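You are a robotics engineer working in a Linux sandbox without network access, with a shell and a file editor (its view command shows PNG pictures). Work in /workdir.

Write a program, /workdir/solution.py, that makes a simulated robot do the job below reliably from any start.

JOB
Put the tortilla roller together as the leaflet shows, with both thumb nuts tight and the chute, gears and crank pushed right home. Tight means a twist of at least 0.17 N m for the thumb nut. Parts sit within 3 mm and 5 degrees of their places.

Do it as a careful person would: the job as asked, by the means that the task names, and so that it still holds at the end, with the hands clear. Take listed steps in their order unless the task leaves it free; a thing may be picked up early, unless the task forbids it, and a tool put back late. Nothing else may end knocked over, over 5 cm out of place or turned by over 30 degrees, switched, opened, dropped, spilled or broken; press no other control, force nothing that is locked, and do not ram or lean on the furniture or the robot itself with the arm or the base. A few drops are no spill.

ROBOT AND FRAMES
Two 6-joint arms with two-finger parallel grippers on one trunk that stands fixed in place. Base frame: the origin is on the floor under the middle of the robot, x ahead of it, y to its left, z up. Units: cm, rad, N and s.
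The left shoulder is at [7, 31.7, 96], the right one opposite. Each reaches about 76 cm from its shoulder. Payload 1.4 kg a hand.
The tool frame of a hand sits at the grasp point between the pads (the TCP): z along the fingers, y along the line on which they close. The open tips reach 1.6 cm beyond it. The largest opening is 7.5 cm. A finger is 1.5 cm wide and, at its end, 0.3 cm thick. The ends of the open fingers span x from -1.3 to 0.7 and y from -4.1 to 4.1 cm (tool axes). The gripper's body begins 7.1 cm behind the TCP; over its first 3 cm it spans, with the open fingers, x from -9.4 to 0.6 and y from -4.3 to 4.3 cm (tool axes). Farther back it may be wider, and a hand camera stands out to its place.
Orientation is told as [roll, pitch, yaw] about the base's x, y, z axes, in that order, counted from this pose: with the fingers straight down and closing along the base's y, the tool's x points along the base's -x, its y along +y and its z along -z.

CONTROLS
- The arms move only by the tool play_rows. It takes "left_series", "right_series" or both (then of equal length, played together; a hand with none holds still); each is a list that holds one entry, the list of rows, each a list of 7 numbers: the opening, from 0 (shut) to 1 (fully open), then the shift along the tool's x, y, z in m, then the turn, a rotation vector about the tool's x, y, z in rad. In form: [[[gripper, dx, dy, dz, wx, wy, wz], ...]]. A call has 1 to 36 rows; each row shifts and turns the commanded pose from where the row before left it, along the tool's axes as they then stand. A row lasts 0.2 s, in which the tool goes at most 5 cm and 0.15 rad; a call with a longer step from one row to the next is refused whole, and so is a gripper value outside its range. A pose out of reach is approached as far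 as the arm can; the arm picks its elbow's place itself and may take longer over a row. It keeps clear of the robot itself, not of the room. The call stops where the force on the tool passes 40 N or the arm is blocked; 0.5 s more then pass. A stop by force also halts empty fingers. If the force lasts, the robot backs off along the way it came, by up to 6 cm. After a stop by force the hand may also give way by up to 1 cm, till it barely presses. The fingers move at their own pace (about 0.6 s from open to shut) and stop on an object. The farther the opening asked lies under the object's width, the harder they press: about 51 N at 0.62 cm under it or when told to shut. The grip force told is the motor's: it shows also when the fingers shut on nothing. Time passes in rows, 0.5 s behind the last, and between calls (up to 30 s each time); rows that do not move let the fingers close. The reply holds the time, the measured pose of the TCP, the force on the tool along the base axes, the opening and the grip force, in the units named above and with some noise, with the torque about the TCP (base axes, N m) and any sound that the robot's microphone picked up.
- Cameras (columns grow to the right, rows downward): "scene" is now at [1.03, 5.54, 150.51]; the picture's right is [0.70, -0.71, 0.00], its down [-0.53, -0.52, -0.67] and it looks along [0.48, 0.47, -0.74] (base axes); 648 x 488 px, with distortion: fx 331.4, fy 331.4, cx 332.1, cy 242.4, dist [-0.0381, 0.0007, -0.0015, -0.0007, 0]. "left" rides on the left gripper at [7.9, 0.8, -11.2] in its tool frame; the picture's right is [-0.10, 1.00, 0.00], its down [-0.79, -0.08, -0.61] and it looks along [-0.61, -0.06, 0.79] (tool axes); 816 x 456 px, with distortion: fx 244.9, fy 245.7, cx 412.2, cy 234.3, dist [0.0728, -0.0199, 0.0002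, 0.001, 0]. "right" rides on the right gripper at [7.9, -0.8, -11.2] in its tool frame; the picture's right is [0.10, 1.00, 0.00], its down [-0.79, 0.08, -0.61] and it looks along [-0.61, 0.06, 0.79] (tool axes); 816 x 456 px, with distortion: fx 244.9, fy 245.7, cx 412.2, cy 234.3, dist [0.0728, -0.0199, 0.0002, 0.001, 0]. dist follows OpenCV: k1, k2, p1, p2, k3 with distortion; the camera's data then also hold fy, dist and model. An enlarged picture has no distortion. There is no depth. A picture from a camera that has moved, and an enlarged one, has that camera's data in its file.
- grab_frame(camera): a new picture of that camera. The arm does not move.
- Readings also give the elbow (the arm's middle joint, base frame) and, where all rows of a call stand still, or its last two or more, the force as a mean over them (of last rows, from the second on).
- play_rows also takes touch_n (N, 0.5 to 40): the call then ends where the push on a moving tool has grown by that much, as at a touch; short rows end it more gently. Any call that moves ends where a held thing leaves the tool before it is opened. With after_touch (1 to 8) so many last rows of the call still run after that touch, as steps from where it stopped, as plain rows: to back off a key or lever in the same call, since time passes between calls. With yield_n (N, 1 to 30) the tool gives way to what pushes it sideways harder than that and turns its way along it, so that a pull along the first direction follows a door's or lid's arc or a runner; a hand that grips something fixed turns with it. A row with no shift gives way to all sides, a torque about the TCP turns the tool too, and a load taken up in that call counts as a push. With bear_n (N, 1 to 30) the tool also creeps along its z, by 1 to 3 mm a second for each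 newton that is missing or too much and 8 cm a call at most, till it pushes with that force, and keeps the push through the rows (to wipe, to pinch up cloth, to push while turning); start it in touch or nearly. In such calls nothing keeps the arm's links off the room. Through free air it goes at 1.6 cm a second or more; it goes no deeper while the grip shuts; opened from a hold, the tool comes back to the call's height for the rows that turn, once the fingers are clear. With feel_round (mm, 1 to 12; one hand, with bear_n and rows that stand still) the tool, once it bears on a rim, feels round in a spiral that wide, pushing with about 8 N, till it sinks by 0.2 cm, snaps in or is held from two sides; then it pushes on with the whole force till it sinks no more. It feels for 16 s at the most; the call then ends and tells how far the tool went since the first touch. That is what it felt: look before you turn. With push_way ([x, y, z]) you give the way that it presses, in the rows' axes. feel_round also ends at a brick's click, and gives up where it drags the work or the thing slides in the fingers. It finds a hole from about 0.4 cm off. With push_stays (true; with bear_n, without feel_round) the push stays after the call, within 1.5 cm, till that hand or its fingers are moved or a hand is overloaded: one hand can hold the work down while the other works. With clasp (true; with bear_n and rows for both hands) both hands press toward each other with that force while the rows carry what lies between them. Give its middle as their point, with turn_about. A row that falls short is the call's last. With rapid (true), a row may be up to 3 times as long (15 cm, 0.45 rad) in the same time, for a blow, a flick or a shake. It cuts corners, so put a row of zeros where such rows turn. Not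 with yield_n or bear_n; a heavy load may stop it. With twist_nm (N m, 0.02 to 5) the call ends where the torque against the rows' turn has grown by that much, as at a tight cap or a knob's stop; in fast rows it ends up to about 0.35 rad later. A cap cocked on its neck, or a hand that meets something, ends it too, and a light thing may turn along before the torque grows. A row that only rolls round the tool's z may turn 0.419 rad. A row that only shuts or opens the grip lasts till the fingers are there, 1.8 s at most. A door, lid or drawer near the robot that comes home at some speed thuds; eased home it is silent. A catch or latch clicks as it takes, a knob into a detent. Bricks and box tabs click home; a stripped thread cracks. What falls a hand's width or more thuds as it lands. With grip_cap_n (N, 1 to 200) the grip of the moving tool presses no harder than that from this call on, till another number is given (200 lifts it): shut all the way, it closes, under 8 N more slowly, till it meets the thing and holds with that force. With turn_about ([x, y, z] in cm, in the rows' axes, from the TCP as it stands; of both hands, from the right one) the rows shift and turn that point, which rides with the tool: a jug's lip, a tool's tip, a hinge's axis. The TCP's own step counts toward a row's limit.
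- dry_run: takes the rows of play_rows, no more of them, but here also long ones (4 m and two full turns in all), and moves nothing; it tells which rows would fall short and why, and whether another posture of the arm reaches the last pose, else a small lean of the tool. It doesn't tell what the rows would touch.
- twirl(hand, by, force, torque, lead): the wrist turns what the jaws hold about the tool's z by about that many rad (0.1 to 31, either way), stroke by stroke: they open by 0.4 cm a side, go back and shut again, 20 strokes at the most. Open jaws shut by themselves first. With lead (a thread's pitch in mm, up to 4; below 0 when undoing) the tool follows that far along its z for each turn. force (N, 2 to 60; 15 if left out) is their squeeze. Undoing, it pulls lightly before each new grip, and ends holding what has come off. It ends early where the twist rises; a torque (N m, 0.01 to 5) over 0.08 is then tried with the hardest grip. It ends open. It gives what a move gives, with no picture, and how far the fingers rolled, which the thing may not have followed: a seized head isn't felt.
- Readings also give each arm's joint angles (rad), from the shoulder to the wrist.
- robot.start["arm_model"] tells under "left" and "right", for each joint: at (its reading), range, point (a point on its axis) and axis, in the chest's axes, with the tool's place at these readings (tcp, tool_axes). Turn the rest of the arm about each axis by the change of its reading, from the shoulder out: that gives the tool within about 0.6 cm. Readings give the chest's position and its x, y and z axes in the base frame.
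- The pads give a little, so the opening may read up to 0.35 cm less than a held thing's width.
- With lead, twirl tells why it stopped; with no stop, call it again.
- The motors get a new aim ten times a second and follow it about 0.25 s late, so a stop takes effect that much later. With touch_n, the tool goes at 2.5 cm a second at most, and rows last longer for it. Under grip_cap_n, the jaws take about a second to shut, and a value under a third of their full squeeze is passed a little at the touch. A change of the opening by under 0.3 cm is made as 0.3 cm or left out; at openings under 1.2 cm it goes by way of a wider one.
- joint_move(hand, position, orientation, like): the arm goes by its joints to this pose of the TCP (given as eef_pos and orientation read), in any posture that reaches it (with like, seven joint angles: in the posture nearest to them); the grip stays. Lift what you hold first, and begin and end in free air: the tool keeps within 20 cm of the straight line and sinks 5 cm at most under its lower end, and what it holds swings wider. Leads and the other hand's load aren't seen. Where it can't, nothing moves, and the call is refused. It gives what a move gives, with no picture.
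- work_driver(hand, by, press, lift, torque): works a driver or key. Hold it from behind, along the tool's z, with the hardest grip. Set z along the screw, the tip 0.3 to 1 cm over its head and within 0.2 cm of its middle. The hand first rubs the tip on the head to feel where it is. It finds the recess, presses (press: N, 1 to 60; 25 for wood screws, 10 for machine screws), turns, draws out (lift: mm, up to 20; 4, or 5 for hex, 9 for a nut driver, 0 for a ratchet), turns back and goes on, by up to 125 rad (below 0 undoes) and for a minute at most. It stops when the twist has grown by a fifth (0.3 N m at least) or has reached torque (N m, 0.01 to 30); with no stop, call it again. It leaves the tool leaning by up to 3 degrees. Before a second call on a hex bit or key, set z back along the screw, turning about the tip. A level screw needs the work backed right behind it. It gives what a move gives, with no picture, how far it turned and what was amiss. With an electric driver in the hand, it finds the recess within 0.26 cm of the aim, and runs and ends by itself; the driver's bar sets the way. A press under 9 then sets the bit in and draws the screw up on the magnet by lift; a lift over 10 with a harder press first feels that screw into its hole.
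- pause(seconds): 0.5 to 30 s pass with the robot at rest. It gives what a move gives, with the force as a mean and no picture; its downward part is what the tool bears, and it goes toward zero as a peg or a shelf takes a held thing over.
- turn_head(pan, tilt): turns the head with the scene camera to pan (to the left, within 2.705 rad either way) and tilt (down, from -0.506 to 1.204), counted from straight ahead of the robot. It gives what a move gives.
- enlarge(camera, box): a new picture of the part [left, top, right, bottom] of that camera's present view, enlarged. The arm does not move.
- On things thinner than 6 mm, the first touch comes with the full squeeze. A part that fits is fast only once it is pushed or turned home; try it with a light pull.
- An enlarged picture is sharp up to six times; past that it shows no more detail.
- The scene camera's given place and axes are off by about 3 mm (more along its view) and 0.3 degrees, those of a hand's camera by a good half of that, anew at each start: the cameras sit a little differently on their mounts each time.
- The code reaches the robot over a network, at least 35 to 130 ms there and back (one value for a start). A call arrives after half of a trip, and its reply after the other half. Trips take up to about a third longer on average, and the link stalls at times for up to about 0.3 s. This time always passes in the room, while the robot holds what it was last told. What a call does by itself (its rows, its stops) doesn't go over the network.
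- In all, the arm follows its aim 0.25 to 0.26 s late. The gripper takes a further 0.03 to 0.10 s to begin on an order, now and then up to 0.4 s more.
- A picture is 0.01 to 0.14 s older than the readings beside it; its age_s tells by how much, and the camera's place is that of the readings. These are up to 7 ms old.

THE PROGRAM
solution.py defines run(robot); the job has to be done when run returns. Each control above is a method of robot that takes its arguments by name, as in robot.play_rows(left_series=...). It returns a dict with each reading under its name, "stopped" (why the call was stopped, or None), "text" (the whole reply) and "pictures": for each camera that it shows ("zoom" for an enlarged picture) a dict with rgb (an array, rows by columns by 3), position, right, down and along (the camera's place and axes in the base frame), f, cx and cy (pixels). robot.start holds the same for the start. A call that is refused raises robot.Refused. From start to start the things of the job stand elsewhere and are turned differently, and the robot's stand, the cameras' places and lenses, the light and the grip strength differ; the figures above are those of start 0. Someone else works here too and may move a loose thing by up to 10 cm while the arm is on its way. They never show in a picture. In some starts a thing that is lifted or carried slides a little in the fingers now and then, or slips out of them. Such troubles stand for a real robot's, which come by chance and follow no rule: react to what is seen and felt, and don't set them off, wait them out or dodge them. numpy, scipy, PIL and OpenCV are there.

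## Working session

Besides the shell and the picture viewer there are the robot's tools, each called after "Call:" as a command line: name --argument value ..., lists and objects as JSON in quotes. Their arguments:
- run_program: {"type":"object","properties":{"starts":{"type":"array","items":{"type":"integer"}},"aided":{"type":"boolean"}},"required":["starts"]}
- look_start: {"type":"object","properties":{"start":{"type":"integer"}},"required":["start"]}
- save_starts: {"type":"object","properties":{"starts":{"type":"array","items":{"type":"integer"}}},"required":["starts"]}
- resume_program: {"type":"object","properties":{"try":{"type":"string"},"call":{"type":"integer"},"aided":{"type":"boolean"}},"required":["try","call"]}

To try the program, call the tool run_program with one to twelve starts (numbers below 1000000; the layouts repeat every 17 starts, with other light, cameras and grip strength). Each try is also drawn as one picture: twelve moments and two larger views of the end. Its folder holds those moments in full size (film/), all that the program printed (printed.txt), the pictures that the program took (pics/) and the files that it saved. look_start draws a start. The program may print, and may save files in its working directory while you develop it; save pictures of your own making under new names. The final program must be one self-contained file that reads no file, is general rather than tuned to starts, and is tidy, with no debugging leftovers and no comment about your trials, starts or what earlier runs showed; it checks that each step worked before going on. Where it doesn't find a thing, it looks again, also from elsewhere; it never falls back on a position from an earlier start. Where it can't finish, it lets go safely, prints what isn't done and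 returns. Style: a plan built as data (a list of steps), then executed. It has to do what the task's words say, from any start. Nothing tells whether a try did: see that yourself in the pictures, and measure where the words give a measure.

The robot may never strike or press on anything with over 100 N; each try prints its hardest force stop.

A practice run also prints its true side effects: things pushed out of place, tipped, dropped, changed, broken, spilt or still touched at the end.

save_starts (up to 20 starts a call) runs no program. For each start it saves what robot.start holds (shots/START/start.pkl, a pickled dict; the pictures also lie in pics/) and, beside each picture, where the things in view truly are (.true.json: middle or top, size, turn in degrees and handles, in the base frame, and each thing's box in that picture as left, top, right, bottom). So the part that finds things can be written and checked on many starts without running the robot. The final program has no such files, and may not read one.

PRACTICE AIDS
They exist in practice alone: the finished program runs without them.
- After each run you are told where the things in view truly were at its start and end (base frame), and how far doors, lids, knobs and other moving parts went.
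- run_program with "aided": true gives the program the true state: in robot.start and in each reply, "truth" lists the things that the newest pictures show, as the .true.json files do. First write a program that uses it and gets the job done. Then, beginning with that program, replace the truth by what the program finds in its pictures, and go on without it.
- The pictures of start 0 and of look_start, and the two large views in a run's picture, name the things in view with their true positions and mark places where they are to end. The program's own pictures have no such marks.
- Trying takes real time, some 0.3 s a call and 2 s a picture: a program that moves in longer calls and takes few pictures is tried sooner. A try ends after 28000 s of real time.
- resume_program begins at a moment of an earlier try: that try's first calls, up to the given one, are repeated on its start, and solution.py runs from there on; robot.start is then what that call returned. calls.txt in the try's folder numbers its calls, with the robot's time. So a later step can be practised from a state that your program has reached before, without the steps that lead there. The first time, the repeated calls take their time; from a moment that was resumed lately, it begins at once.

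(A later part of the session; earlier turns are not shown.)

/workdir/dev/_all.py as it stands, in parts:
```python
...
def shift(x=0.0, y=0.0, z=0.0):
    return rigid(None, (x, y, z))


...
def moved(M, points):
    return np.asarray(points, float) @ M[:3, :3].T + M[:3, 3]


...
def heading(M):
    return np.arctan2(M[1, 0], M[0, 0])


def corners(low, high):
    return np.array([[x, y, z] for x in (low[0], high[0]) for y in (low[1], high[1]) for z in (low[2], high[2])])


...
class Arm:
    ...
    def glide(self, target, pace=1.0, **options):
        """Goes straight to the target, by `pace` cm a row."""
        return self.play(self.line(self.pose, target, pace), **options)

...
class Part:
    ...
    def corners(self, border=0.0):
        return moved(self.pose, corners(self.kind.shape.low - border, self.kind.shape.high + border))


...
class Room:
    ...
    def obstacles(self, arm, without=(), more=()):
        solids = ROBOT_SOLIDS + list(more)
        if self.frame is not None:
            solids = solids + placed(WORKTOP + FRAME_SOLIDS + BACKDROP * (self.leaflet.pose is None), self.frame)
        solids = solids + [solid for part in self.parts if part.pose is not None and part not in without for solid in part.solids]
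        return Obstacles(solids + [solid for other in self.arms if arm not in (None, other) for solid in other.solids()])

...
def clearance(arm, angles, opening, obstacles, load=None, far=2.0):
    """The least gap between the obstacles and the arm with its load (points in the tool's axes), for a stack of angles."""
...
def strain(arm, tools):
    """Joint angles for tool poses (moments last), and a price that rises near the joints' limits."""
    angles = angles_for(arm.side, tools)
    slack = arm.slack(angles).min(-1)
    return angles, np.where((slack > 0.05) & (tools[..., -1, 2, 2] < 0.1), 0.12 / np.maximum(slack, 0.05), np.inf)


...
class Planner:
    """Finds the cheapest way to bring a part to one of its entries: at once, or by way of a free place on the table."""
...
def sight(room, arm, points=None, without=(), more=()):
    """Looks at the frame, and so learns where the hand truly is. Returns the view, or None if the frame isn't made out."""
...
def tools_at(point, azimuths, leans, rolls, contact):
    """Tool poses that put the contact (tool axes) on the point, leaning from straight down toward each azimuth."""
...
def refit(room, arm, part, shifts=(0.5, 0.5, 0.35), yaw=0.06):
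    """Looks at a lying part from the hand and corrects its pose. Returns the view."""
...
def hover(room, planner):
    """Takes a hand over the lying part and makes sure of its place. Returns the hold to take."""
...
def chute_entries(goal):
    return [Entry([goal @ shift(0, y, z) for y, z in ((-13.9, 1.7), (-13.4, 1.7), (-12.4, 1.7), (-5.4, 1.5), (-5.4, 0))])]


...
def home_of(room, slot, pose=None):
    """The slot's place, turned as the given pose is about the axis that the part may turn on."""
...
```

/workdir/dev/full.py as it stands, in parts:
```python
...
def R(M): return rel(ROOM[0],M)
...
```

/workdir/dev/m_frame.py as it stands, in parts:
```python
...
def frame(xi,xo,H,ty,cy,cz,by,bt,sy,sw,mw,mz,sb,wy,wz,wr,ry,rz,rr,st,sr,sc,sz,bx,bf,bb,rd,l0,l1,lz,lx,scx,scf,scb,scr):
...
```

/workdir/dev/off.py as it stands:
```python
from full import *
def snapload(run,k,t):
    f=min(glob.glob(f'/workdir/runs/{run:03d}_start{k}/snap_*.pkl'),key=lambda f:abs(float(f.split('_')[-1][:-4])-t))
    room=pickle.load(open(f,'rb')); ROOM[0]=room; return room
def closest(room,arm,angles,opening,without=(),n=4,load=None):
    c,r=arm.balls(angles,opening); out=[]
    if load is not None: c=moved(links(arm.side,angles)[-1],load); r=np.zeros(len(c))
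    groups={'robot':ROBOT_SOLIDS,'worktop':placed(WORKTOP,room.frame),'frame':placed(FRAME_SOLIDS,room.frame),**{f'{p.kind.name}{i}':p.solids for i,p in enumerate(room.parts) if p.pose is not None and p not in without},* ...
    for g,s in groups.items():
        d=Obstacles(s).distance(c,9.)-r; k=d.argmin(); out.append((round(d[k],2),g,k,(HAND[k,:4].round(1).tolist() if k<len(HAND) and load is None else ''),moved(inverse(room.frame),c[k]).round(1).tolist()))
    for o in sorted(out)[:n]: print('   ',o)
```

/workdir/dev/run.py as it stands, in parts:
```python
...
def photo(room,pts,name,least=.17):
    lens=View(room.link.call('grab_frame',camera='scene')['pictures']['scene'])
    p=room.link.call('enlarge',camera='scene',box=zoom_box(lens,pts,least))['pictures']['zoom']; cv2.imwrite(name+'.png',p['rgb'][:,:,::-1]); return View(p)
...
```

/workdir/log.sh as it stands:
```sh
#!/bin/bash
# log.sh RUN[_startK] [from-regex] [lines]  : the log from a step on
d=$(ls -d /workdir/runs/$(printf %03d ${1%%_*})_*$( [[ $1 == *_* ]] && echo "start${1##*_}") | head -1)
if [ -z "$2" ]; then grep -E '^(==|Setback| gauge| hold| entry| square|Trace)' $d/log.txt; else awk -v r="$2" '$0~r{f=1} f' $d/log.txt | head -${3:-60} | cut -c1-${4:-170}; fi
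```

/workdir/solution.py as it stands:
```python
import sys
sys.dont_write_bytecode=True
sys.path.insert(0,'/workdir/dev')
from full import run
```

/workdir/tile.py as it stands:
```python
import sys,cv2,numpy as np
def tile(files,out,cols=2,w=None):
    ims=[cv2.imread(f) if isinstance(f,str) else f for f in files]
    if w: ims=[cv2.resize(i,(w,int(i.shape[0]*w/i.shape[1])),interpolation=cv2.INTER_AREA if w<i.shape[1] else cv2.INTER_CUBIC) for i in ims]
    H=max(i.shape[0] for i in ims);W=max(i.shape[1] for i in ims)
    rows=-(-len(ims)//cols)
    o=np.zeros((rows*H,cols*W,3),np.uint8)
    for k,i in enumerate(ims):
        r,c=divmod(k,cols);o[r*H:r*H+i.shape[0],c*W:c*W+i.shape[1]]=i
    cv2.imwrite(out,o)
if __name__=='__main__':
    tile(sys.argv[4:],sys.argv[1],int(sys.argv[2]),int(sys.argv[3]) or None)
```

View /workdir/pics/v.png

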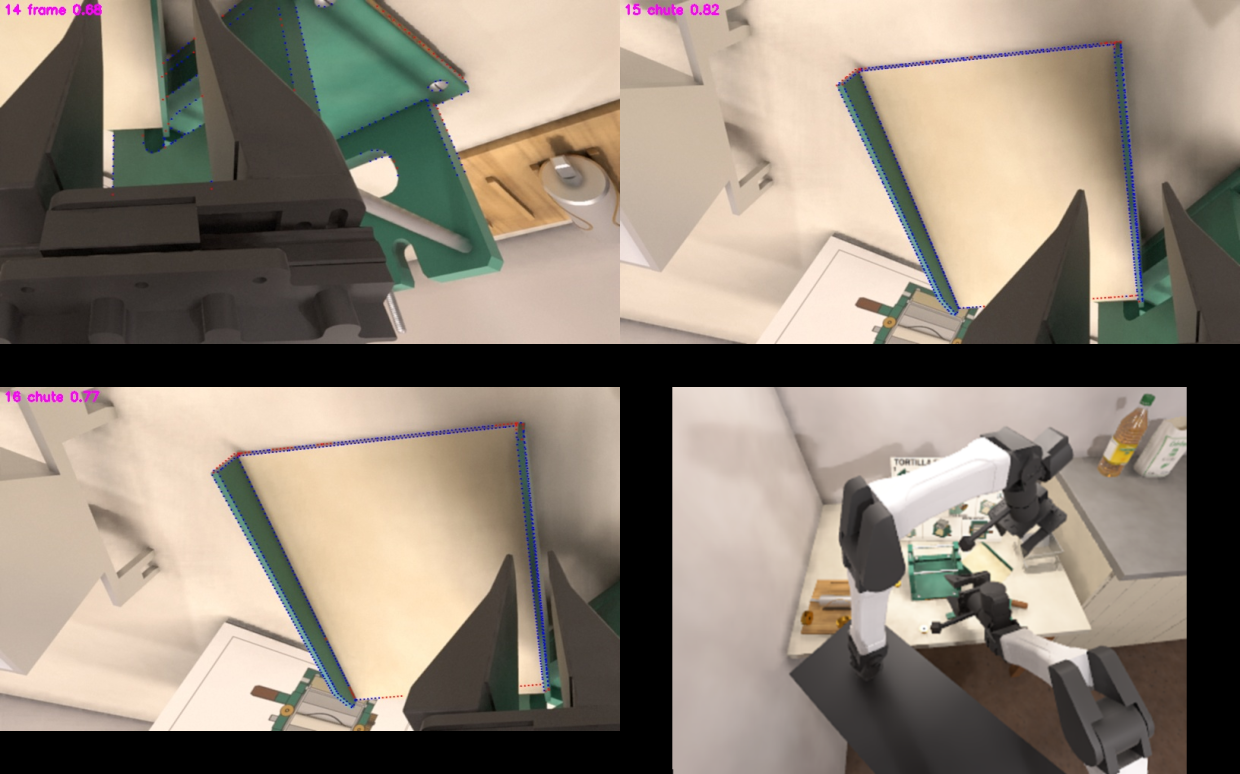

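```bash
cd /workdir; cat > dev/x_h0.py <<'E'
planner=Planner(room,room.parts[2],chute_entries(home_of(room,BASE)))
hold=hover(room,planner); arm=hold.arm; part=planner.part
print('angles',arm.angles,'errors',arm.errors, np.sqrt(np.diag(arm.spread)))
print('part',R(part.pose),'hand',R(arm.pose),arm.force)
for k in range(3):
    sight(room,arm); refit(room,arm,part); print('part',R(part.pose),'hand',R(arm.pose))
photo(room,moved(arm.pose,corners((-12,-8,-18),(10,8,4))),'h1')
arm.glide(shift(z=4)@arm.pose)
for k in range(2):
    sight(room,arm); refit(room,arm,part); print('part',R(part.pose),'hand',R(arm.pose))
E
echo '{"setbacks":0,"verb":1,"test":"x_h0.py"}' > dev/opt.json; ./log.sh 42_0 "learn where" 20
```

```text
== learn where the hands truly are (call 20, t=31, real 97)
   fit#4 other m=0.61 w=0.51 n=700 d=[ 0.06 -0.06  0.07] [-0.1  0.6  0.1] 0.1s
   fit#5 frame m=0.76 w=0.73 n=974 d=[0.62 0.23 0.08] [ 0.3 -1.   1.3] 0.2s
   fit#6 frame m=0.79 w=0.78 n=959 d=[ 0.08 -0.34 -0.3 ] [-1.   0.7 -0.1] 0.1s
   fit#7 frame m=0.76 w=0.73 n=970 d=[-0.08  0.21 -0.03] [0.8 0.4 0.7] 0.1s
   fit#8 frame m=0.80 w=0.78 n=886 d=[0.07 0.11 0.13] [ 0.2 -0.5  0.2] 0.1s
   fit#9 other m=0.66 w=0.56 n=700 d=[ 0.15 -0.19 -0.22] [0.3 0.5 0.1] 0.1s
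   fit#10 frame m=0.82 w=0.81 n=707 d=[ 1.17 -0.8  -1.98] [-1.2  3.9 -0.5] 0.3s
   fit#11 frame m=0.78 w=0.73 n=863 d=[ 0.2  -0.06  0.46] [-0.4 -0.   0.5] 0.1s
   fit#12 frame m=0.82 w=0.79 n=924 d=[ 0.18 -0.02  0.04] [-0.4 -0.2 -0.9] 0.1s
   fit#13 frame m=0.82 w=0.80 n=880 d=[-0.23  0.02  0.08] [-0.1  0.2  0.7] 0.1s
== clear the way for the chute (call 39, t=76, real 144)
== set the chute on the base (call 39, t=76, real 144)
 hold chute left cost=11.2 w=0.3 p=[15.6 -6.   4. ] z=[-0.12  0.13 -0.99] y=[-0.73 -0.69  0.  ]
   fit#14 frame m=0.68 w=0.59 n=246 d=[-0.32 -0.05  0.12] [0.5 0.9 0.2] 0.1s
   fit#15 chute m=0.82 w=0.72 n=499 d=[ 0.11  0.03 -0.26] [ 0.1 -2.  -0.7] 0.1s
 hold chute left cost=11.8 w=0.3 p=[15.5 -5.9  3.5] z=[-0.09  0.15 -0.98] y=[-0.74 -0.68 -0.03]
   fit#16 chute m=0.77 w=0.69 n=502 d=[ 0.01  0.07 -0.21] [ 0.  -1.4 -0.6] 0.1s
   call47 left {} p=[50.74, 25.69, 78.48] f=[0.5, -3.2, 12.3] tq=[1.06, 0.42, 0.08] o=1.49 g=0.1 stopped in row 2 (left hand): the force on the tool passed its limit a 
Setback at "set the chute on the base": the hand met something on its way to the chute.
```

Call:
resume_program --try "042_start0" --call 39

```text
start 0: the program ran to its end; ended at 96 s after 20 calls; force stops 0; side effects: none; picture: runs/043_start0/film.png
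truly, at the start (base frame, cm): tortilla chute middle [56.9, 28.0, 76.9], turned -2.0 degrees; plain roller middle [34.5, 63.0, 76.0], turned -49.0 degrees; forming roller middle [15.4, 55.9, 76.8], turned -50.0 degrees; bearing bar middle [42.0, 15.5, 75.0], turned 128.0 degrees; bearing bar middle [36.5, 24.8, 75.0], turned -122.0 degrees; roller gear middle [4.3, 59.4, 76.8], turned -58.0 degrees; roller gear middle [10.9, 49.5, 76.8], turned -111.0 degrees; roller crank middle [48.9, 10.8, 75.1], turned -66.0 degrees; dough hopper middle [74.9, 17.6, 77.9], turned -40.0 degrees; thumb nut middle [32.4, 48.1, 74.8], turned 31.0 degrees; thumb nut middle [25.5, 29.7, 74.8], turned -120.0 degrees; drying board middle [15.1, 55.9, 74.7], turned -50.0 degrees
truly, at the end (base frame, cm): tortilla chute middle [56.9, 28.0, 76.9], turned -2.0 degrees; plain roller middle [34.5, 63.0, 76.0], turned -49.0 degrees; forming roller middle [15.4, 55.9, 76.8], turned -50.0 degrees; bearing bar middle [42.0, 15.5, 75.0], turned 128.0 degrees; bearing bar middle [36.5, 24.8, 75.0], turned -122.0 degrees; roller gear middle [4.3, 59.4, 76.8], turned -58.0 degrees; roller gear middle [10.9, 49.5, 76.8], turned -111.0 degrees; roller crank middle [48.9, 10.8, 75.1], turned -66.0 degrees; dough hopper middle [74.9, 17.6, 77.9], turned -40.0 degrees; thumb nut middle [32.4, 48.1, 74.8], turned 31.0 degrees; thumb nut middle [25.5, 29.7, 74.8], turned -120.0 degrees
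time 75.6 /workdir/runs/042_start0/snap_75.6.pkl
resumed from /workdir/runs/042_start0/snap_75.6.pkl
angles [-0.077  0.759  1.405  0.969 -0.165 -1.621] errors [-0.311 -0.004  0.186  0.002  0.002  0.004  0.009 -0.006  0.018 -0.014  0.018  0.037  0.005  0.002  0.001 -0.    -0.    -0.006  0.004  0.005 -
== end (call 56, t=91, real 82)
undone 17
```

```bash
cd /workdir; grep -v NOTE runs/043_start0/log.txt | cut -c1-220; python tile.py pics/v.png 1 816 runs/043_start0/h1.png
```

```text
 hold chute left cost=11.2 w=0.3 p=[15.6 -6.   4. ] z=[-0.12  0.13 -0.99] y=[-0.73 -0.69  0.  ]
   call40 right {} p=[21.68, -29.47, 102.49] f=[0.0, 0.0, -1.6] tq=[-0.02, -0.02, 0.01] o=7.5 g=0.0  
   call41 left {} p=[50.57, 24.98, 81.8] f=[4.1, -0.9, -0.7] tq=[0.03, 0.06, -0.01] o=3.32 g=0.0  
   fit#1 frame m=0.70 w=0.61 n=246 d=[-0.31 -0.08  0.14] [0.5 0.9 0.2] 0.1s
   fit#2 chute m=0.82 w=0.73 n=502 d=[ 0.13  0.02 -0.24] [ 0.1 -2.1 -0.7] 0.1s
 hold chute left cost=11.8 w=0.3 p=[15.6 -5.9  3.5] z=[-0.09  0.15 -0.98] y=[-0.74 -0.68 -0.04]
angles [-0.077  0.759  1.405  0.969 -0.165 -1.621] errors [-0.311 -0.004  0.186  0.002  0.002  0.004  0.009 -0.006  0.018 -0.014  0.018  0.037  0.005  0.002  0.001 -0.    -0.    -0.006  0.004  0.005 -0.011  0.01   0.012 
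  0.     0.   ] [0.13  0.172 0.132 0.002 0.002 0.004 0.004 0.004 0.005 0.005 0.004 0.004 0.003 0.008 0.001 0.003 0.002 0.003 0.003 0.004 0.029 0.028 0.03  0.001 0.001 0.001]
part [18.61  0.64 -0.23] [ 0.9 -1.9 42.6] hand [16.11 -6.42  7.9 ] [-160.4   69.7   12.7] [ 4.1 -0.9 -0.7]
   fit#3 frame m=0.67 w=0.58 n=251 d=[ 0.02 -0.02  0.03] [ 0.  0. -0.] 0.0s
   fit#4 chute m=0.82 w=0.71 n=502 d=[ 0.    0.02 -0.06] [-0.  -0.5 -0.1] 0.1s
part [18.61  0.67 -0.28] [ 1.  -2.4 42.5] hand [16.1  -6.42  7.89] [-160.4   69.7   12.6]
   fit#5 frame m=0.67 w=0.58 n=252 d=[ 0.01 -0.01  0.01] [ 0.  0. -0.] 0.0s
   fit#6 chute m=0.82 w=0.70 n=501 d=[ 0.    0.   -0.01] [-0.  -0.1 -0. ] 0.1s
part [18.62  0.67 -0.29] [ 1.  -2.5 42.4] hand [16.1  -6.42  7.89] [-160.4   69.7   12.6]
   fit#7 frame m=0.67 w=0.59 n=252 d=[ 0.01 -0.    0.01] [ 0. -0. -0.] 0.0s
   fit#8 chute m=0.82 w=0.70 n=501 d=[-0.  0. -0.] [ 0. -0. -0.] 0.1s
part [18.62  0.67 -0.3 ] [ 1.1 -2.5 42.4] hand [16.09 -6.42  7.89] [-160.4   69.7   12.6]
   call52 left {} p=[50.63, 25.08, 85.82] f=[-0.3, -0.3, -1.8] tq=[0.0, -0.02, 0.04] o=3.32 g=0.0  
   fit#9 frame m=0.72 w=0.69 n=481 d=[-0.06 -0.01  0.05] [0.1 0.2 0. ] 0.1s
   fit#10 chute m=0.82 w=0.69 n=506 d=[-0.05 -0.01  0.06] [0.1 0.8 0.4] 0.1s
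part [18.55  0.61 -0.23] [ 0.9 -1.7 42.8] hand [16.09 -6.3  11.9 ] [-160.7   69.5   12.7]
   fit#11 frame m=0.73 w=0.69 n=473 d=[ 0. -0. -0.] [0. 0. 0.] 0.0s
   fit#12 chute m=0.82 w=0.68 n=506 d=[-0.   -0.    0.01] [0.  0.1 0. ] 0.1s
part [18.55  0.6  -0.22] [ 0.9 -1.6 42.8] hand [16.09 -6.3  11.9 ] [-160.7   69.5   12.6]
== end (call 56, t=91, real 82)
   call57 left {} p=[44.3, 17.83, 106.1] f=[-3.6, 0.9, -2.8] tq=[-0.03, -0.02, 0.0] o=3.32 g=0.0  
{'play_rows': 13, 'n_play_rows': 4, 'enlarge': 14, 'n_enlarge': 14, 'grab_frame': 2, 'n_grab_frame': 2} cpu 4
```

View /workdir/pics/v.png

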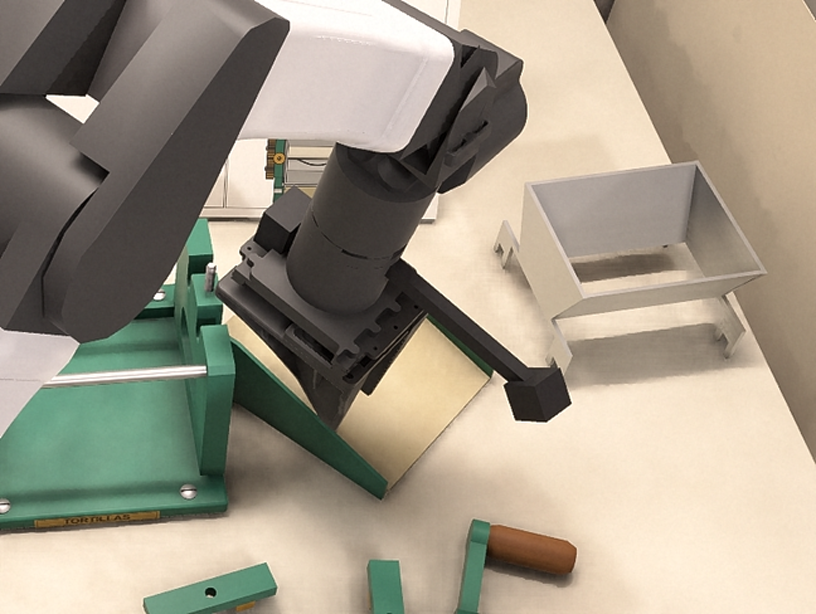

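```bash
cd /workdir; ./log.sh 42_5 "clear the way" 70 | grep -v 'fit#' | head -24; cd dev; cat > t21.py <<'E'
from off import *
room=snapload(42,5,119); part=room.parts[2]; print(R(part.pose),[a.name for a in room.hands])
for p in room.parts: print(p.kind.name,None if p.pose is None else R(p.pose))
way=room.frame[:3,1]; far=5.4+1.3
azimuths = heading(room.frame) + np.arange(60, 121, 15) * DEG
tools = tools_at(moved(part.pose, (0, -5.5, 0.95)), azimuths, np.arange(35, 61, 5) * DEG, [0], np.array([0.6, 0, FINGER_END]))
stages = np.stack([shift(*way * share) @ tools for share in (-2, -0.7, far / 2, far)], 1)
for arm in room.arms:
    q,pr=strain(arm,stages); print(pr.reshape(5,6).round(1)); 
    print(clearance(arm,q[:,:2],0,room.obstacles(None)).min(1).reshape(5,6).round(2)); print(clearance(arm,q[:,2:],0,room.obstacles(None,[part])).min(1).reshape(5,6).round(2))
closest(room,arm,q[14,0],0);closest(room,arm,q[14,1],0);closest(room,arm,q[14,3],0,[part])
E
python t21.py
```

```text
== clear the way for the chute (call 31, t=61, real 126)
 hold bar right cost=23.1 w=1.8 p=[ -7.  -13.6   2.2] z=[-0.02  0.77 -0.64] y=[-1.   -0.02  0.01]
 hold bar right cost=23.6 w=1.8 p=[ -7.  -13.6   2.4] z=[-0.01  0.79 -0.61] y=[-1.   -0.01  0.  ]
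  grip 1.7
 entry final=False cost=0.7 p=[ -8.2 -20.5   2.3] z=[-0.66  0.38 -0.64] y=[-0.5  -0.87 -0.  ]
  led [ -9.19 -19.9    0.11] [ 0.1  0.2 60. ] f=[-1.1 -1.6  1.9]
  let go [ -9.19 -19.9    0.11] [ 0.1  0.2 60. ]
== set the chute on the base (call 46, t=84, real 157)
 hold chute right cost=1.5 w=0.3 p=[23.5 -4.5  3.4] z=[ 0.04  0.49 -0.87] y=[-1.    0.07 -0.  ]
 hold chute right cost=1.7 w=0.3 p=[23.5 -4.5  3.3] z=[ 0.03  0.5  -0.87] y=[-1.    0.07 -0.  ]
  grip 0.22
 entry final=True cost=0.0 p=[  6.5 -11.3   4.5] z=[-0.    0.5  -0.86] y=[-1.  0.  0.]
  at [  0.03 -14.92   3.  ] [ 0.3 -0.2  0.4] True
  at [ -0.06 -14.56   2.75] [-0.1 -0.3 -0.1] True
  at [  0.06 -13.54   2.84] [ 0.1  0.3 -0.1] True
  led [ 0.09 -6.47  2.74] [ 0.   0.1 -0.3] f=[-4.8 -3.5 -1.5]
  led [ 0.01 -6.6   1.28] [-0.2 -0.1  0. ] f=[-0.9 -1.1  0.3]
  at [ 0.13 -6.49  1.31] [-0.2 -0.2 -0.3] True
  let go [ 0.13 -6.49  1.31] [-0.2 -0.2 -0.3]
 gauge base 5.38
== push the chute home (call 72, t=119, real 212)
Setback at "push the chute home": no hand can push the chute.
== push the chute home AFTER SETBACK (call 72, t=119, real 213)
   ends 0.05
[ 0.   -6.48  1.2 ] [0. 0. 0.] ['left', 'right']
leaflet [ 7.51 19.36  0.39] [-0.5 -0.1 12. ]
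board [-27.52  -3.53  -0.  ] [ 0.  -0.1 -0.1]
chute [ 0.   -6.48  1.2 ] [0. 0. 0.]
hopper [38.68  2.14  0.01] [ 0.1 -0.1 -4.5]
plain roller [-16.58  11.27   2.07] [ -5.    2.4 -38.4]
forming roller [-27.46  -3.34   2.87] [-4.8  0.7  0.5]
crank [ 17.9 -21.4   1.1] [88.  22.9 23. ]
bar [  4.91 -19.46   0.  ] [ -0.    0.1 -95. ]
bar [ -9.11 -19.88   0.  ] [ 0.  -0.1 59.7]
gear [-31.04 -10.72   2.8 ] [-3.1  0.3  0.4]
gear [-26.83 -11.08   2.8 ] [ -2.3   2.2 -71.4]
nut [-12.26  -5.05   0.  ] [0.  0.  5.7]
nut [-20.22 -17.64   0.  ] [0.  0.  5.2]
[[0.1 0.2 0.2 0.2 0.2 0.3]
 [0.1 0.2 0.2 0.2 0.2 0.2]
 [0.1 0.1 0.2 0.2 0.2 0.2]
 [0.1 0.1 0.1 0.1 0.2 0.2]
 [0.1 0.1 0.2 0.2 0.2 0.2]]
[[ 0.27  0.28  0.29  0.29  0.3  -0.28]
 [ 0.28  0.29  0.3   0.3   0.31  0.31]
 [ 0.3   0.3   0.31  0.32  0.32  0.32]
 [ 0.28  0.29  0.3   0.3   0.31  0.31]
 [ 0.27  0.28  0.29  0.29  0.3  -0.28]]
[[-1.49 -1.16 -0.8  -1.19 -1.16 -2.32]
 [-1.05 -1.11 -1.13 -0.81 -0.8  -1.57]
 [-0.74 -0.77 -1.15 -0.46 -0.73 -1.38]
 [-1.05 -1.11 -1.13 -0.81 -1.22 -2.45]
 [-1.49 -1.16 -0.8  -1.19 -1.24 -2.62]]
[[inf inf inf inf inf inf]
 [0.7 0.3 0.2 0.2 0.2 0.2]
 [0.2 0.2 0.2 0.1 0.2 0.2]
 [0.2 0.1 0.1 0.1 0.1 0.1]
 [0.2 0.1 0.1 0.1 0.1 0.1]]
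[[ 0.27  0.28  0.29  0.29  0.3  -0.28]
 [ 0.28  0.29  0.3   0.3   0.31  0.31]
 [ 0.3   0.3   0.31  0.32  0.32  0.32]
 [ 0.28  0.29  0.3   0.3   0.31  0.31]
 [ 0.27  0.28  0.29  0.29  0.3  -0.28]]
[[-0.84 -1.1  -1.08 -0.7  -1.2  -2.36]
 [-1.05 -1.11 -1.13 -0.81 -0.8  -1.57]
 [-0.74 -0.77 -1.15 -0.46 -0.73 -1.38]
 [-1.05 -1.11 -1.13 -0.81 -1.22 -2.45]
 [-1.49 -1.16 -0.8  -1.19 -1.24 -2.62]]
    (np.float64(0.74), 'chute2', np.int64(3), [0.5, 0.2, 1.4, 0.1], [-0.2, -14.0, 2.3])
    (np.float64(2.5), 'worktop', np.int64(2), [0.5, -0.2, 1.4, 0.1], [0.2, -14.0, 2.3])
    (np.float64(3.15), 'bar7', np.int64(34), [0.3, -0.4, -1.1, 0.3], [0.4, -15.6, 4.3])
    (np.float64(3.5), 'bar8', np.int64(110), '', [20.3, -36.6, 39.4])
    (np.float64(0.31), 'chute2', np.int64(2), [0.5, -0.2, 1.4, 0.1], [0.2, -12.7, 2.3])
    (np.float64(2.5), 'worktop', np.int64(2), [0.5, -0.2, 1.4, 0.1], [0.2, -12.7, 2.3])
    (np.float64(2.94), 'frame', np.int64(0), [-0.5, -0.2, 1.4, 0.1], [0.2, -12.0, 3.0])
    (np.float64(3.5), 'bar7', np.int64(110), '', [20.2, -36.0, 39.0])
    (np.float64(-1.15), 'frame', np.int64(56), [-4.7, -1.2, -4.2, 0.9], [1.2, -5.6, 10.0])
    (np.float64(1.6), 'bar7', np.int64(105), [8.5, 0.0, -12.2, 2.8], [0.0, -20.6, 6.3])
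    (np.float64(2.5), 'worktop', np.int64(2), [0.5, -0.2, 1.4, 0.1], [0.2, -5.3, 2.3])
    (np.float64(3.5), 'bar8', np.int64(110), '', [20.1, -32.4, 35.6])
```

```bash
cd /workdir; ./log.sh 42_3 | cut -c1-140 | awk '/start a thumb nut on the left/{f=1} f' | head -70; ./log.sh 42_3 "put the crank" 200 | grep -v 'fit#\|NOTE' | head -42
```

```text
== start a thumb nut on the left stud (call 211, t=289, real 457)
 hold nut left cost=1.2 w=2.3 p=[ -3.  -18.    1.9] z=[-0.01  0.57 -0.82] y=[-1.   -0.02  0.  ]
 hold nut left cost=1.5 w=2.3 p=[ -2.9 -18.3   2.3] z=[-0.03  0.58 -0.81] y=[-1.   -0.05  0.  ]
 entry final=True cost=0.0 p=[-7.9 -0.7 14.7] z=[ 0.1   0.56 -0.82] y=[-0.98  0.19  0.01]
 gauge left stud 0.67
== tighten the left thumb nut (call 239, t=324, real 502)
 gauge left stud 0.15
== start a thumb nut on the right stud (call 297, t=459, real 641)
 hold nut right cost=1.2 w=2.3 p=[ 11.7 -14.6   2. ] z=[ 0.25  0.43 -0.87] y=[-0.87  0.5   0.  ]
 hold nut right cost=1.3 w=2.3 p=[ 11.5 -14.5   2.2] z=[ 0.25  0.44 -0.86] y=[-0.87  0.5   0.  ]
 entry final=True cost=0.0 p=[ 7.9 -0.7 14.9] z=[-0.09  0.49 -0.87] y=[-0.98 -0.18  0.  ]
 gauge right stud 0.75
== tighten the right thumb nut (call 323, t=494, real 682)
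 gauge right stud 0.16
Setback at "tighten the right thumb nut": the nut is not tight.
== tighten the right thumb nut AFTER SETBACK (call 367, t=620, real 830)
 gauge right stud 0.15
== put a gear on the plain roller (call 388, t=652, real 868)
 square -17.8
 hold gear left cost=2.5 w=4.0 p=[-24.6 -14.6   4. ] z=[-0.01 -0.18 -0.98] y=[-0.94  0.34 -0.05]
 hold gear left cost=2.7 w=4.0 p=[-24.6 -15.    3.8] z=[-0.01 -0.19 -0.98] y=[-0.93  0.35 -0.05]
 entry final=True cost=0.0 p=[-9.8  1.2  9.8] z=[ 0.17  0.94 -0.31] y=[-0.   -0.31 -0.95]
Setback at "put a gear on the plain roller": the gear has slipped.
== put a gear on the plain roller AFTER SETBACK (call 414, t=684, real 911)
 entry final=False cost=0.7 p=[-11.5 -17.9   1.2] z=[-0.49  0.85 -0.17] y=[-0.87 -0.5   0.  ]
 square -25.2
 hold gear left cost=2.2 w=4.0 p=[-11.5 -17.4   2.2] z=[-0.22  0.45 -0.87] y=[-0.9  -0.43  0.  ]
 hold gear left cost=2.2 w=4.0 p=[-11.6 -17.4   2.3] z=[-0.22  0.45 -0.87] y=[-0.9  -0.44  0.  ]
 entry final=True cost=0.0 p=[-10.9   1.6   9.7] z=[ 0.87  0.46 -0.18] y=[ 0.01 -0.37 -0.93]
 gauge rear square 0.08
== push the rear gear home (call 480, t=802, real 1070)
 gauge rear square 0.01
== put a gear on the forming roller (call 489, t=820, real 1094)
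 square -41.2
 hold gear left cost=2.2 w=4.0 p=[-37.9 -23.9   2.6] z=[-0.13 -0.32 -0.94] y=[-0.94  0.34  0.01]
 hold gear left cost=2.3 w=4.0 p=[-37.6 -24.2   2.5] z=[-0.12 -0.33 -0.94] y=[-0.94  0.34  0.01]
 entry final=True cost=0.0 p=[-11.1  -2.4   9.7] z=[ 0.94  0.28 -0.2 ] y=[-0.01  0.6   0.8 ]
 gauge front square 0.11
== push the front gear home (call 517, t=865, real 1163)
 gauge front square 0.04
== put the crank on the forming roller (call 526, t=883, real 1186)
 square -41.6
 hold crank right cost=27.2 w=1.0 p=[ 31.7 -14.8   1.9] z=[ 0.  0. -1.] y=[-0.97 -0.25 -0.  ]
 hold crank right cost=27.3 w=1.0 p=[ 31.9 -15.    2. ] z=[ 0.    0.01 -1.  ] y=[-0.97 -0.25 -0.01]
 entry final=False cost=0.7 p=[ 27.4 -17.8   1.7] z=[ 0.01  0.   -1.  ] y=[-1.    0.   -0.01]
 square -41.8
 hold crank right cost=27.2 w=1.0 p=[ 27.4 -17.8   1.8] z=[ 0. -0. -1.] y=[-1.  0.  0.]
 hold crank right cost=27.3 w=1.0 p=[ 27.4 -17.7   2. ] z=[ 0.    0.01 -1.  ] y=[-1. -0. -0.]
 entry final=False cost=0.7 p=[ 27.4 -17.8   1.8] z=[-0.  0. -1.] y=[-1. -0.  0.]
 square -41.7
 hold crank right cost=27.2 w=1.0 p=[ 27.4 -17.8   1.8] z=[ 0. -0. -1.] y=[-1.  0.  0.]
 hold crank right cost=27.4 w=1.0 p=[ 27.5 -17.7   2. ] z=[ 0.    0.01 -1.  ] y=[-1. -0. -0.]
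 entry final=False cost=0.7 p=[ 27.4 -17.8   1.7] z=[-0.    0.01 -1.  ] y=[-1. -0.  0.]
 square -41.7
 hold crank right cost=27.2 w=1.0 p=[ 27.4 -17.8   1.8] z=[ 0. -0. -1.] y=[-1.  0.  0.]
 hold crank right cost=27.3 w=1.0 p=[ 27.5 -17.7   2. ] z=[ 0.    0.01 -1.  ] y=[-1. -0. -0.]
 entry final=False cost=0.7 p=[ 27.4 -17.7   1.8] z=[ 0.    0.01 -1.  ] y=[-1. -0. -0.]
 square -41.7
 hold crank right cost=27.2 w=1.0 p=[ 27.4 -17.8   1.8] z=[ 0. -0. -1.] y=[-1.  0.  0.]
 hold crank right cost=27.3 w=1.0 p=[ 27.3 -17.8   2. ] z=[ 0.    0.01 -1.  ] y=[-1.  0. -0.]
 entry final=False cost=0.7 p=[ 27.4 -17.8   1.7] z=[ 0.  0. -1.] y=[-1. -0. -0.]
 square -41.8
 hold crank right cost=27.2 w=1.0 p=[ 27.4 -17.8   1.8] z=[ 0. -0. -1.] y=[-1.  0.  0.]
 hold crank right cost=27.3 w=1.0 p=[ 27.5 -17.8   2.1] z=[ 0.    0.01 -1.  ] y=[-1. -0. -0.]
 entry final=False cost=0.7 p=[ 27.4 -17.9   1.7] z=[ 0.  0. -1.] y=[-1.  0. -0.]
 square -41.7
 hold crank right cost=27.2 w=1.0 p=[ 27.4 -17.8   1.8] z=[ 0. -0. -1.] y=[-1.  0.  0.]
 hold crank right cost=27.3 w=1.0 p=[ 27.4 -17.7   2. ] z=[ 0.01  0.01 -1.  ] y=[-1.    0.   -0.01]
 entry final=False cost=0.7 p=[ 20.9 -18.2   1.9] z=[-0.  0. -1.] y=[-0.5  -0.87 -0.  ]
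 square -41.8
== put the crank on the forming roller (call 526, t=883, real 1186)
 square -41.6
 hold crank right cost=27.2 w=1.0 p=[ 31.7 -14.8   1.9] z=[ 0.  0. -1.] y=[-0.97 -0.25 -0.  ]
 hold crank right cost=27.3 w=1.0 p=[ 31.9 -15.    2. ] z=[ 0.    0.01 -1.  ] y=[-0.97 -0.25 -0.01]
  grip 0.96
 entry final=False cost=0.7 p=[ 27.4 -17.8   1.7] z=[ 0.01  0.   -1.  ] y=[-1.    0.   -0.01]
  led [ 26.7  -19.9    1.24] [89.9 -0.   0.2] f=[-1.4  0.6  4.3]
  let go [ 26.7  -19.9    1.24] [89.9 -0.   0.2]
 square -41.8
 hold crank right cost=27.2 w=1.0 p=[ 27.4 -17.8   1.8] z=[ 0. -0. -1.] y=[-1.  0.  0.]
 hold crank right cost=27.3 w=1.0 p=[ 27.4 -17.7   2. ] z=[ 0.    0.01 -1.  ] y=[-1. -0. -0.]
  grip 0.96
 entry final=False cost=0.7 p=[ 27.4 -17.8   1.8] z=[-0.  0. -1.] y=[-1. -0.  0.]
  led [ 26.77 -19.92   1.23] [90.1 -0.1  0.1] f=[-0.8 -0.4  4. ]
  let go [ 26.77 -19.92   1.23] [90.1 -0.1  0.1]
 square -41.7
 hold crank right cost=27.2 w=1.0 p=[ 27.4 -17.8   1.8] z=[ 0. -0. -1.] y=[-1.  0.  0.]
 hold crank right cost=27.4 w=1.0 p=[ 27.5 -17.7   2. ] z=[ 0.    0.01 -1.  ] y=[-1. -0. -0.]
  grip 0.96
 entry final=False cost=0.7 p=[ 27.4 -17.8   1.7] z=[-0.    0.01 -1.  ] y=[-1. -0.  0.]
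  led [ 26.72 -19.91   1.26] [89.8 -0.   0.2] f=[0.8 0.2 4.8]
  let go [ 26.72 -19.91   1.26] [89.8 -0.   0.2]
 square -41.7
 hold crank right cost=27.2 w=1.0 p=[ 27.4 -17.8   1.8] z=[ 0. -0. -1.] y=[-1.  0.  0.]
 hold crank right cost=27.3 w=1.0 p=[ 27.5 -17.7   2. ] z=[ 0.    0.01 -1.  ] y=[-1. -0. -0.]
  grip 0.96
 entry final=False cost=0.7 p=[ 27.4 -17.7   1.8] z=[ 0.    0.01 -1.  ] y=[-1. -0. -0.]
  led [ 26.56 -20.     1.26] [90.2 -0.  -0. ] f=[0.1 1.  3.4]
  let go [ 26.56 -20.     1.26] [90.2 -0.  -0. ]
 square -41.7
 hold crank right cost=27.2 w=1.0 p=[ 27.4 -17.8   1.8] z=[ 0. -0. -1.] y=[-1.  0.  0.]
 hold crank right cost=27.3 w=1.0 p=[ 27.3 -17.8   2. ] z=[ 0.    0.01 -1.  ] y=[-1.  0. -0.]
  grip 0.96
 entry final=False cost=0.7 p=[ 27.4 -17.8   1.7] z=[ 0.  0. -1.] y=[-1. -0. -0.]
  led [ 26.73 -20.07   1.23] [90.   0.   0.1] f=[-1.2  0.4  5.1]
  let go [ 26.73 -20.07   1.23] [90.   0.   0.1]
 square -41.8
 hold crank right cost=27.2 w=1.0 p=[ 27.4 -17.8   1.8] z=[ 0. -0. -1.] y=[-1.  0.  0.]
 hold crank right cost=27.3 w=1.0 p=[ 27.5 -17.8   2.1] z=[ 0.    0.01 -1.  ] y=[-1. -0. -0.]
  grip 0.96
 entry final=False cost=0.7 p=[ 27.4 -17.9   1.7] z=[ 0.  0. -1.] y=[-1.  0. -0.]
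  led [ 26.72 -19.91   1.27] [90.  -0.2 -0.1] f=[-2.4  0.5  4.6]
```

```bash
cd /workdir; wc -l src/*.py; cat dev/opt.json; cat dev/full.py; cat mk.sh log.sh; ls runs | tail -15
```

```text
    82 src/a_geometry.py
   173 src/b_shape.py
   209 src/c_models.py
   230 src/d_vision.py
   292 src/e_arm.py
   124 src/f_room.py
   221 src/g_plan.py
   340 src/i_hands.py
   248 src/j_find.py
   352 src/k_steps.py
    96 src/z_main.py
  2367 total
{"setbacks":0,"verb":1,"test":"x_h0.py"}
"""the whole plan with logs and snapshots"""
from run import *
import json
OPT=json.load(open('/workdir/dev/opt.json'))
_print=print
def P(*a): _print(*a,flush=True)
def snapshot(room,tag):
    link=room.link; robot=link.robot; link.robot=None; room.calls=CALLS[0]
    pics=link.readings.pop('pictures',None)
    for o in (*room.arms,room.head):
        o.lens.slopes,o.lens.paints={}, {}
    View.__getstate__=_viewstate
    pickle.dump(room,open(f"snap_{link.readings['time']:.1f}.pkl",'wb')); link.robot=robot; del View.__getstate__
    P(f"== {tag} (call {CALLS[0]}, t={link.readings['time']:.0f}, real {time.time()-T0:.0f})")
def _red(self): return (_kind,(self.name,))
def _kind(name): return next(k for k in vars(lib).values() if isinstance(k,Kind) and k.name==name)
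Kind.__reduce__=_red
def _viewstate(self):
    d=dict(self.__dict__); d.update(smooth=None,tones=None,rgb=None,slopes={},paints={},blocked_by=[]); return d
def wrap_fn(owner,name,after=None,before=None):
    f=getattr(owner,name)
    def g(*a,**k):
        if before: before(*a,**k)
        r=f(*a,**k)
        if after: after(r,*a,**k)
        return r
    setattr(owner,name,g)
ROOM=[None]
def R(M): return rel(ROOM[0],M)
wrap_fn(lib,'attempt',before=lambda room,step,failed: snapshot(room,step.title+(' AFTER SETBACK' if failed else '')))
wrap_fn(lib,'gauge',after=lambda r,room,slot: P(f' gauge {slot.name} {r:.2f}'))
wrap_fn(lib,'read_square',after=lambda r,*a: P(f' square {wrap(r,np.pi/2)/DEG:.1f}'))
wrap_fn(lib,'end_match',after=lambda r,*a: P(f'   ends {r:.2f}'))
wrap_fn(lib,'look_for',after=lambda r,room,view,kinds,l: cv2.imwrite(f'map{CALLS[0]}.jpg',draw(view.unbounded(),room.sights(),most=500)) if kinds[0] is NUT else 0)
wrap_fn(lib,'survey',after=lambda r,room: 0)
def _hold(h,pl,arms,near=None):
    if h is None: P(' hold NONE'); return
    T=inverse(pl.room.frame)@pl.part.pose@h.same@h.grip; P(f' hold {pl.kind.name} {h.arm.name} cost={h.cost:.1f} w={h.width:.1f} p={T[:3,3].round(1)} z={T[:3,2].round(2)} y={T[:3,1].round(2)}')
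wrap_fn(Planner,'hold',after=_hold)
def _entry(e,pl,c,rest_first=False):
    if e is None: P(' entry NONE'); return
    T=inverse(pl.room.frame)@c.tool_for(e.poses[-1]); P(f' entry final={e.final} cost={e.cost:.1f} p={T[:3,3].round(1)} z={T[:3,2].round(2)} y={T[:3,1].round(2)}')
wrap_fn(Planner,'entry',after=_entry)
wrap_fn(Carry,'measure',after=lambda r,c: P(f'  at {R(c.pose)}',r))
wrap_fn(Carry,'lead',after=lambda r,c,*a: P(f'  led {R(c.pose)} f={c.arm.force}'))
wrap_fn(Carry,'let_go',before=lambda c: P(f'  let go {R(c.pose)}'))
wrap_fn(Arm,'grip',after=lambda r,a,o,**k: P(f'  grip {a.opening}') if o==0 else 0)
T0=time.time()
def run(robot):
    VERB[0]=OPT.get('verb',0)
    if robot.start['time']>0.5:
        k=os.path.basename(os.getcwd()).split('_')[1]
        f=min(sorted(glob.glob(f"/workdir/runs/*_{k}/snap_*.pkl"))[::-1],key=lambda f:abs(float(f.split('_')[-1][:-4])-robot.start['time']))
        room=pickle.load(open(f,'rb')); P('time',robot.start['time'],f)
        room.link.robot=robot; room.link.readings.update(robot.start); CALLS[0]=room.calls; P('resumed from',f)
    else: room=Room(Link(robot))
    ROOM[0]=room
    for p in room.parts: p.__dict__.setdefault('poor_holds',[])
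    if OPT.get('exec'): exec(OPT['exec'])
    if 'until' in OPT: del lib.PLAN[OPT['until']:]
    lib.MOST_SETBACKS=OPT.get('setbacks',4)
    out=sys.stdout; sys.stdout=open('log.txt','w')
    try:
        exec(open('/workdir/dev/'+OPT['test']).read(),dict(globals(),room=room)) if OPT.get('test') else lib.work(room,robot.Refused)
        snapshot(room,'end'); free_the_hands(room)
        photo(room,moved(room.frame,FRAME_BOX*1.5),'end')
    except Exception: traceback.print_exc(file=sys.stdout)
    P({k:round(v) for k,v in SPENT.items()},'cpu',round(time.process_time()))
    pickle.dump(TIMES,open('times.pkl','wb'))
    sys.stdout.close(); sys.stdout=out
    L=open('log.txt').read().split('\n')
    print(*[l[:200] for l in L if l.startswith(('Setback','Traceback')) or 'rror' in l],*[l for l in L if l.startswith('==')][-1:],f'undone {sum(not is_done(room,s) for s in lib.PLAN)}',sep='\n')
#!/bin/bash
# make a stub solution.py that runs dev/$1.py
cat > /workdir/solution.py <<F
import sys
sys.dont_write_bytecode=True
sys.path.insert(0,'/workdir/dev')
from $1 import run
F
#!/bin/bash
# log.sh RUN[_startK] [from-regex] [lines]  : the log from a step on
d=$(ls -d /workdir/runs/$(printf %03d ${1%%_*})_*$( [[ $1 == *_* ]] && echo "start${1##*_}") | head -1)
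if [ -z "$2" ]; then grep -E '^(==|Setback| gauge| hold| entry| square|Trace)' $d/log.txt; else awk -v r="$2" '$0~r{f=1} f' $d/log.txt | head -${3:-60} | cut -c1-${4:-170}; fi
037_start4
038_start4
039_start4
040_start2
040_start7
041_start2
042_start0
042_start11
042_start12
042_start13
042_start3
042_start5
042_start6
042_start9
043_start0
```

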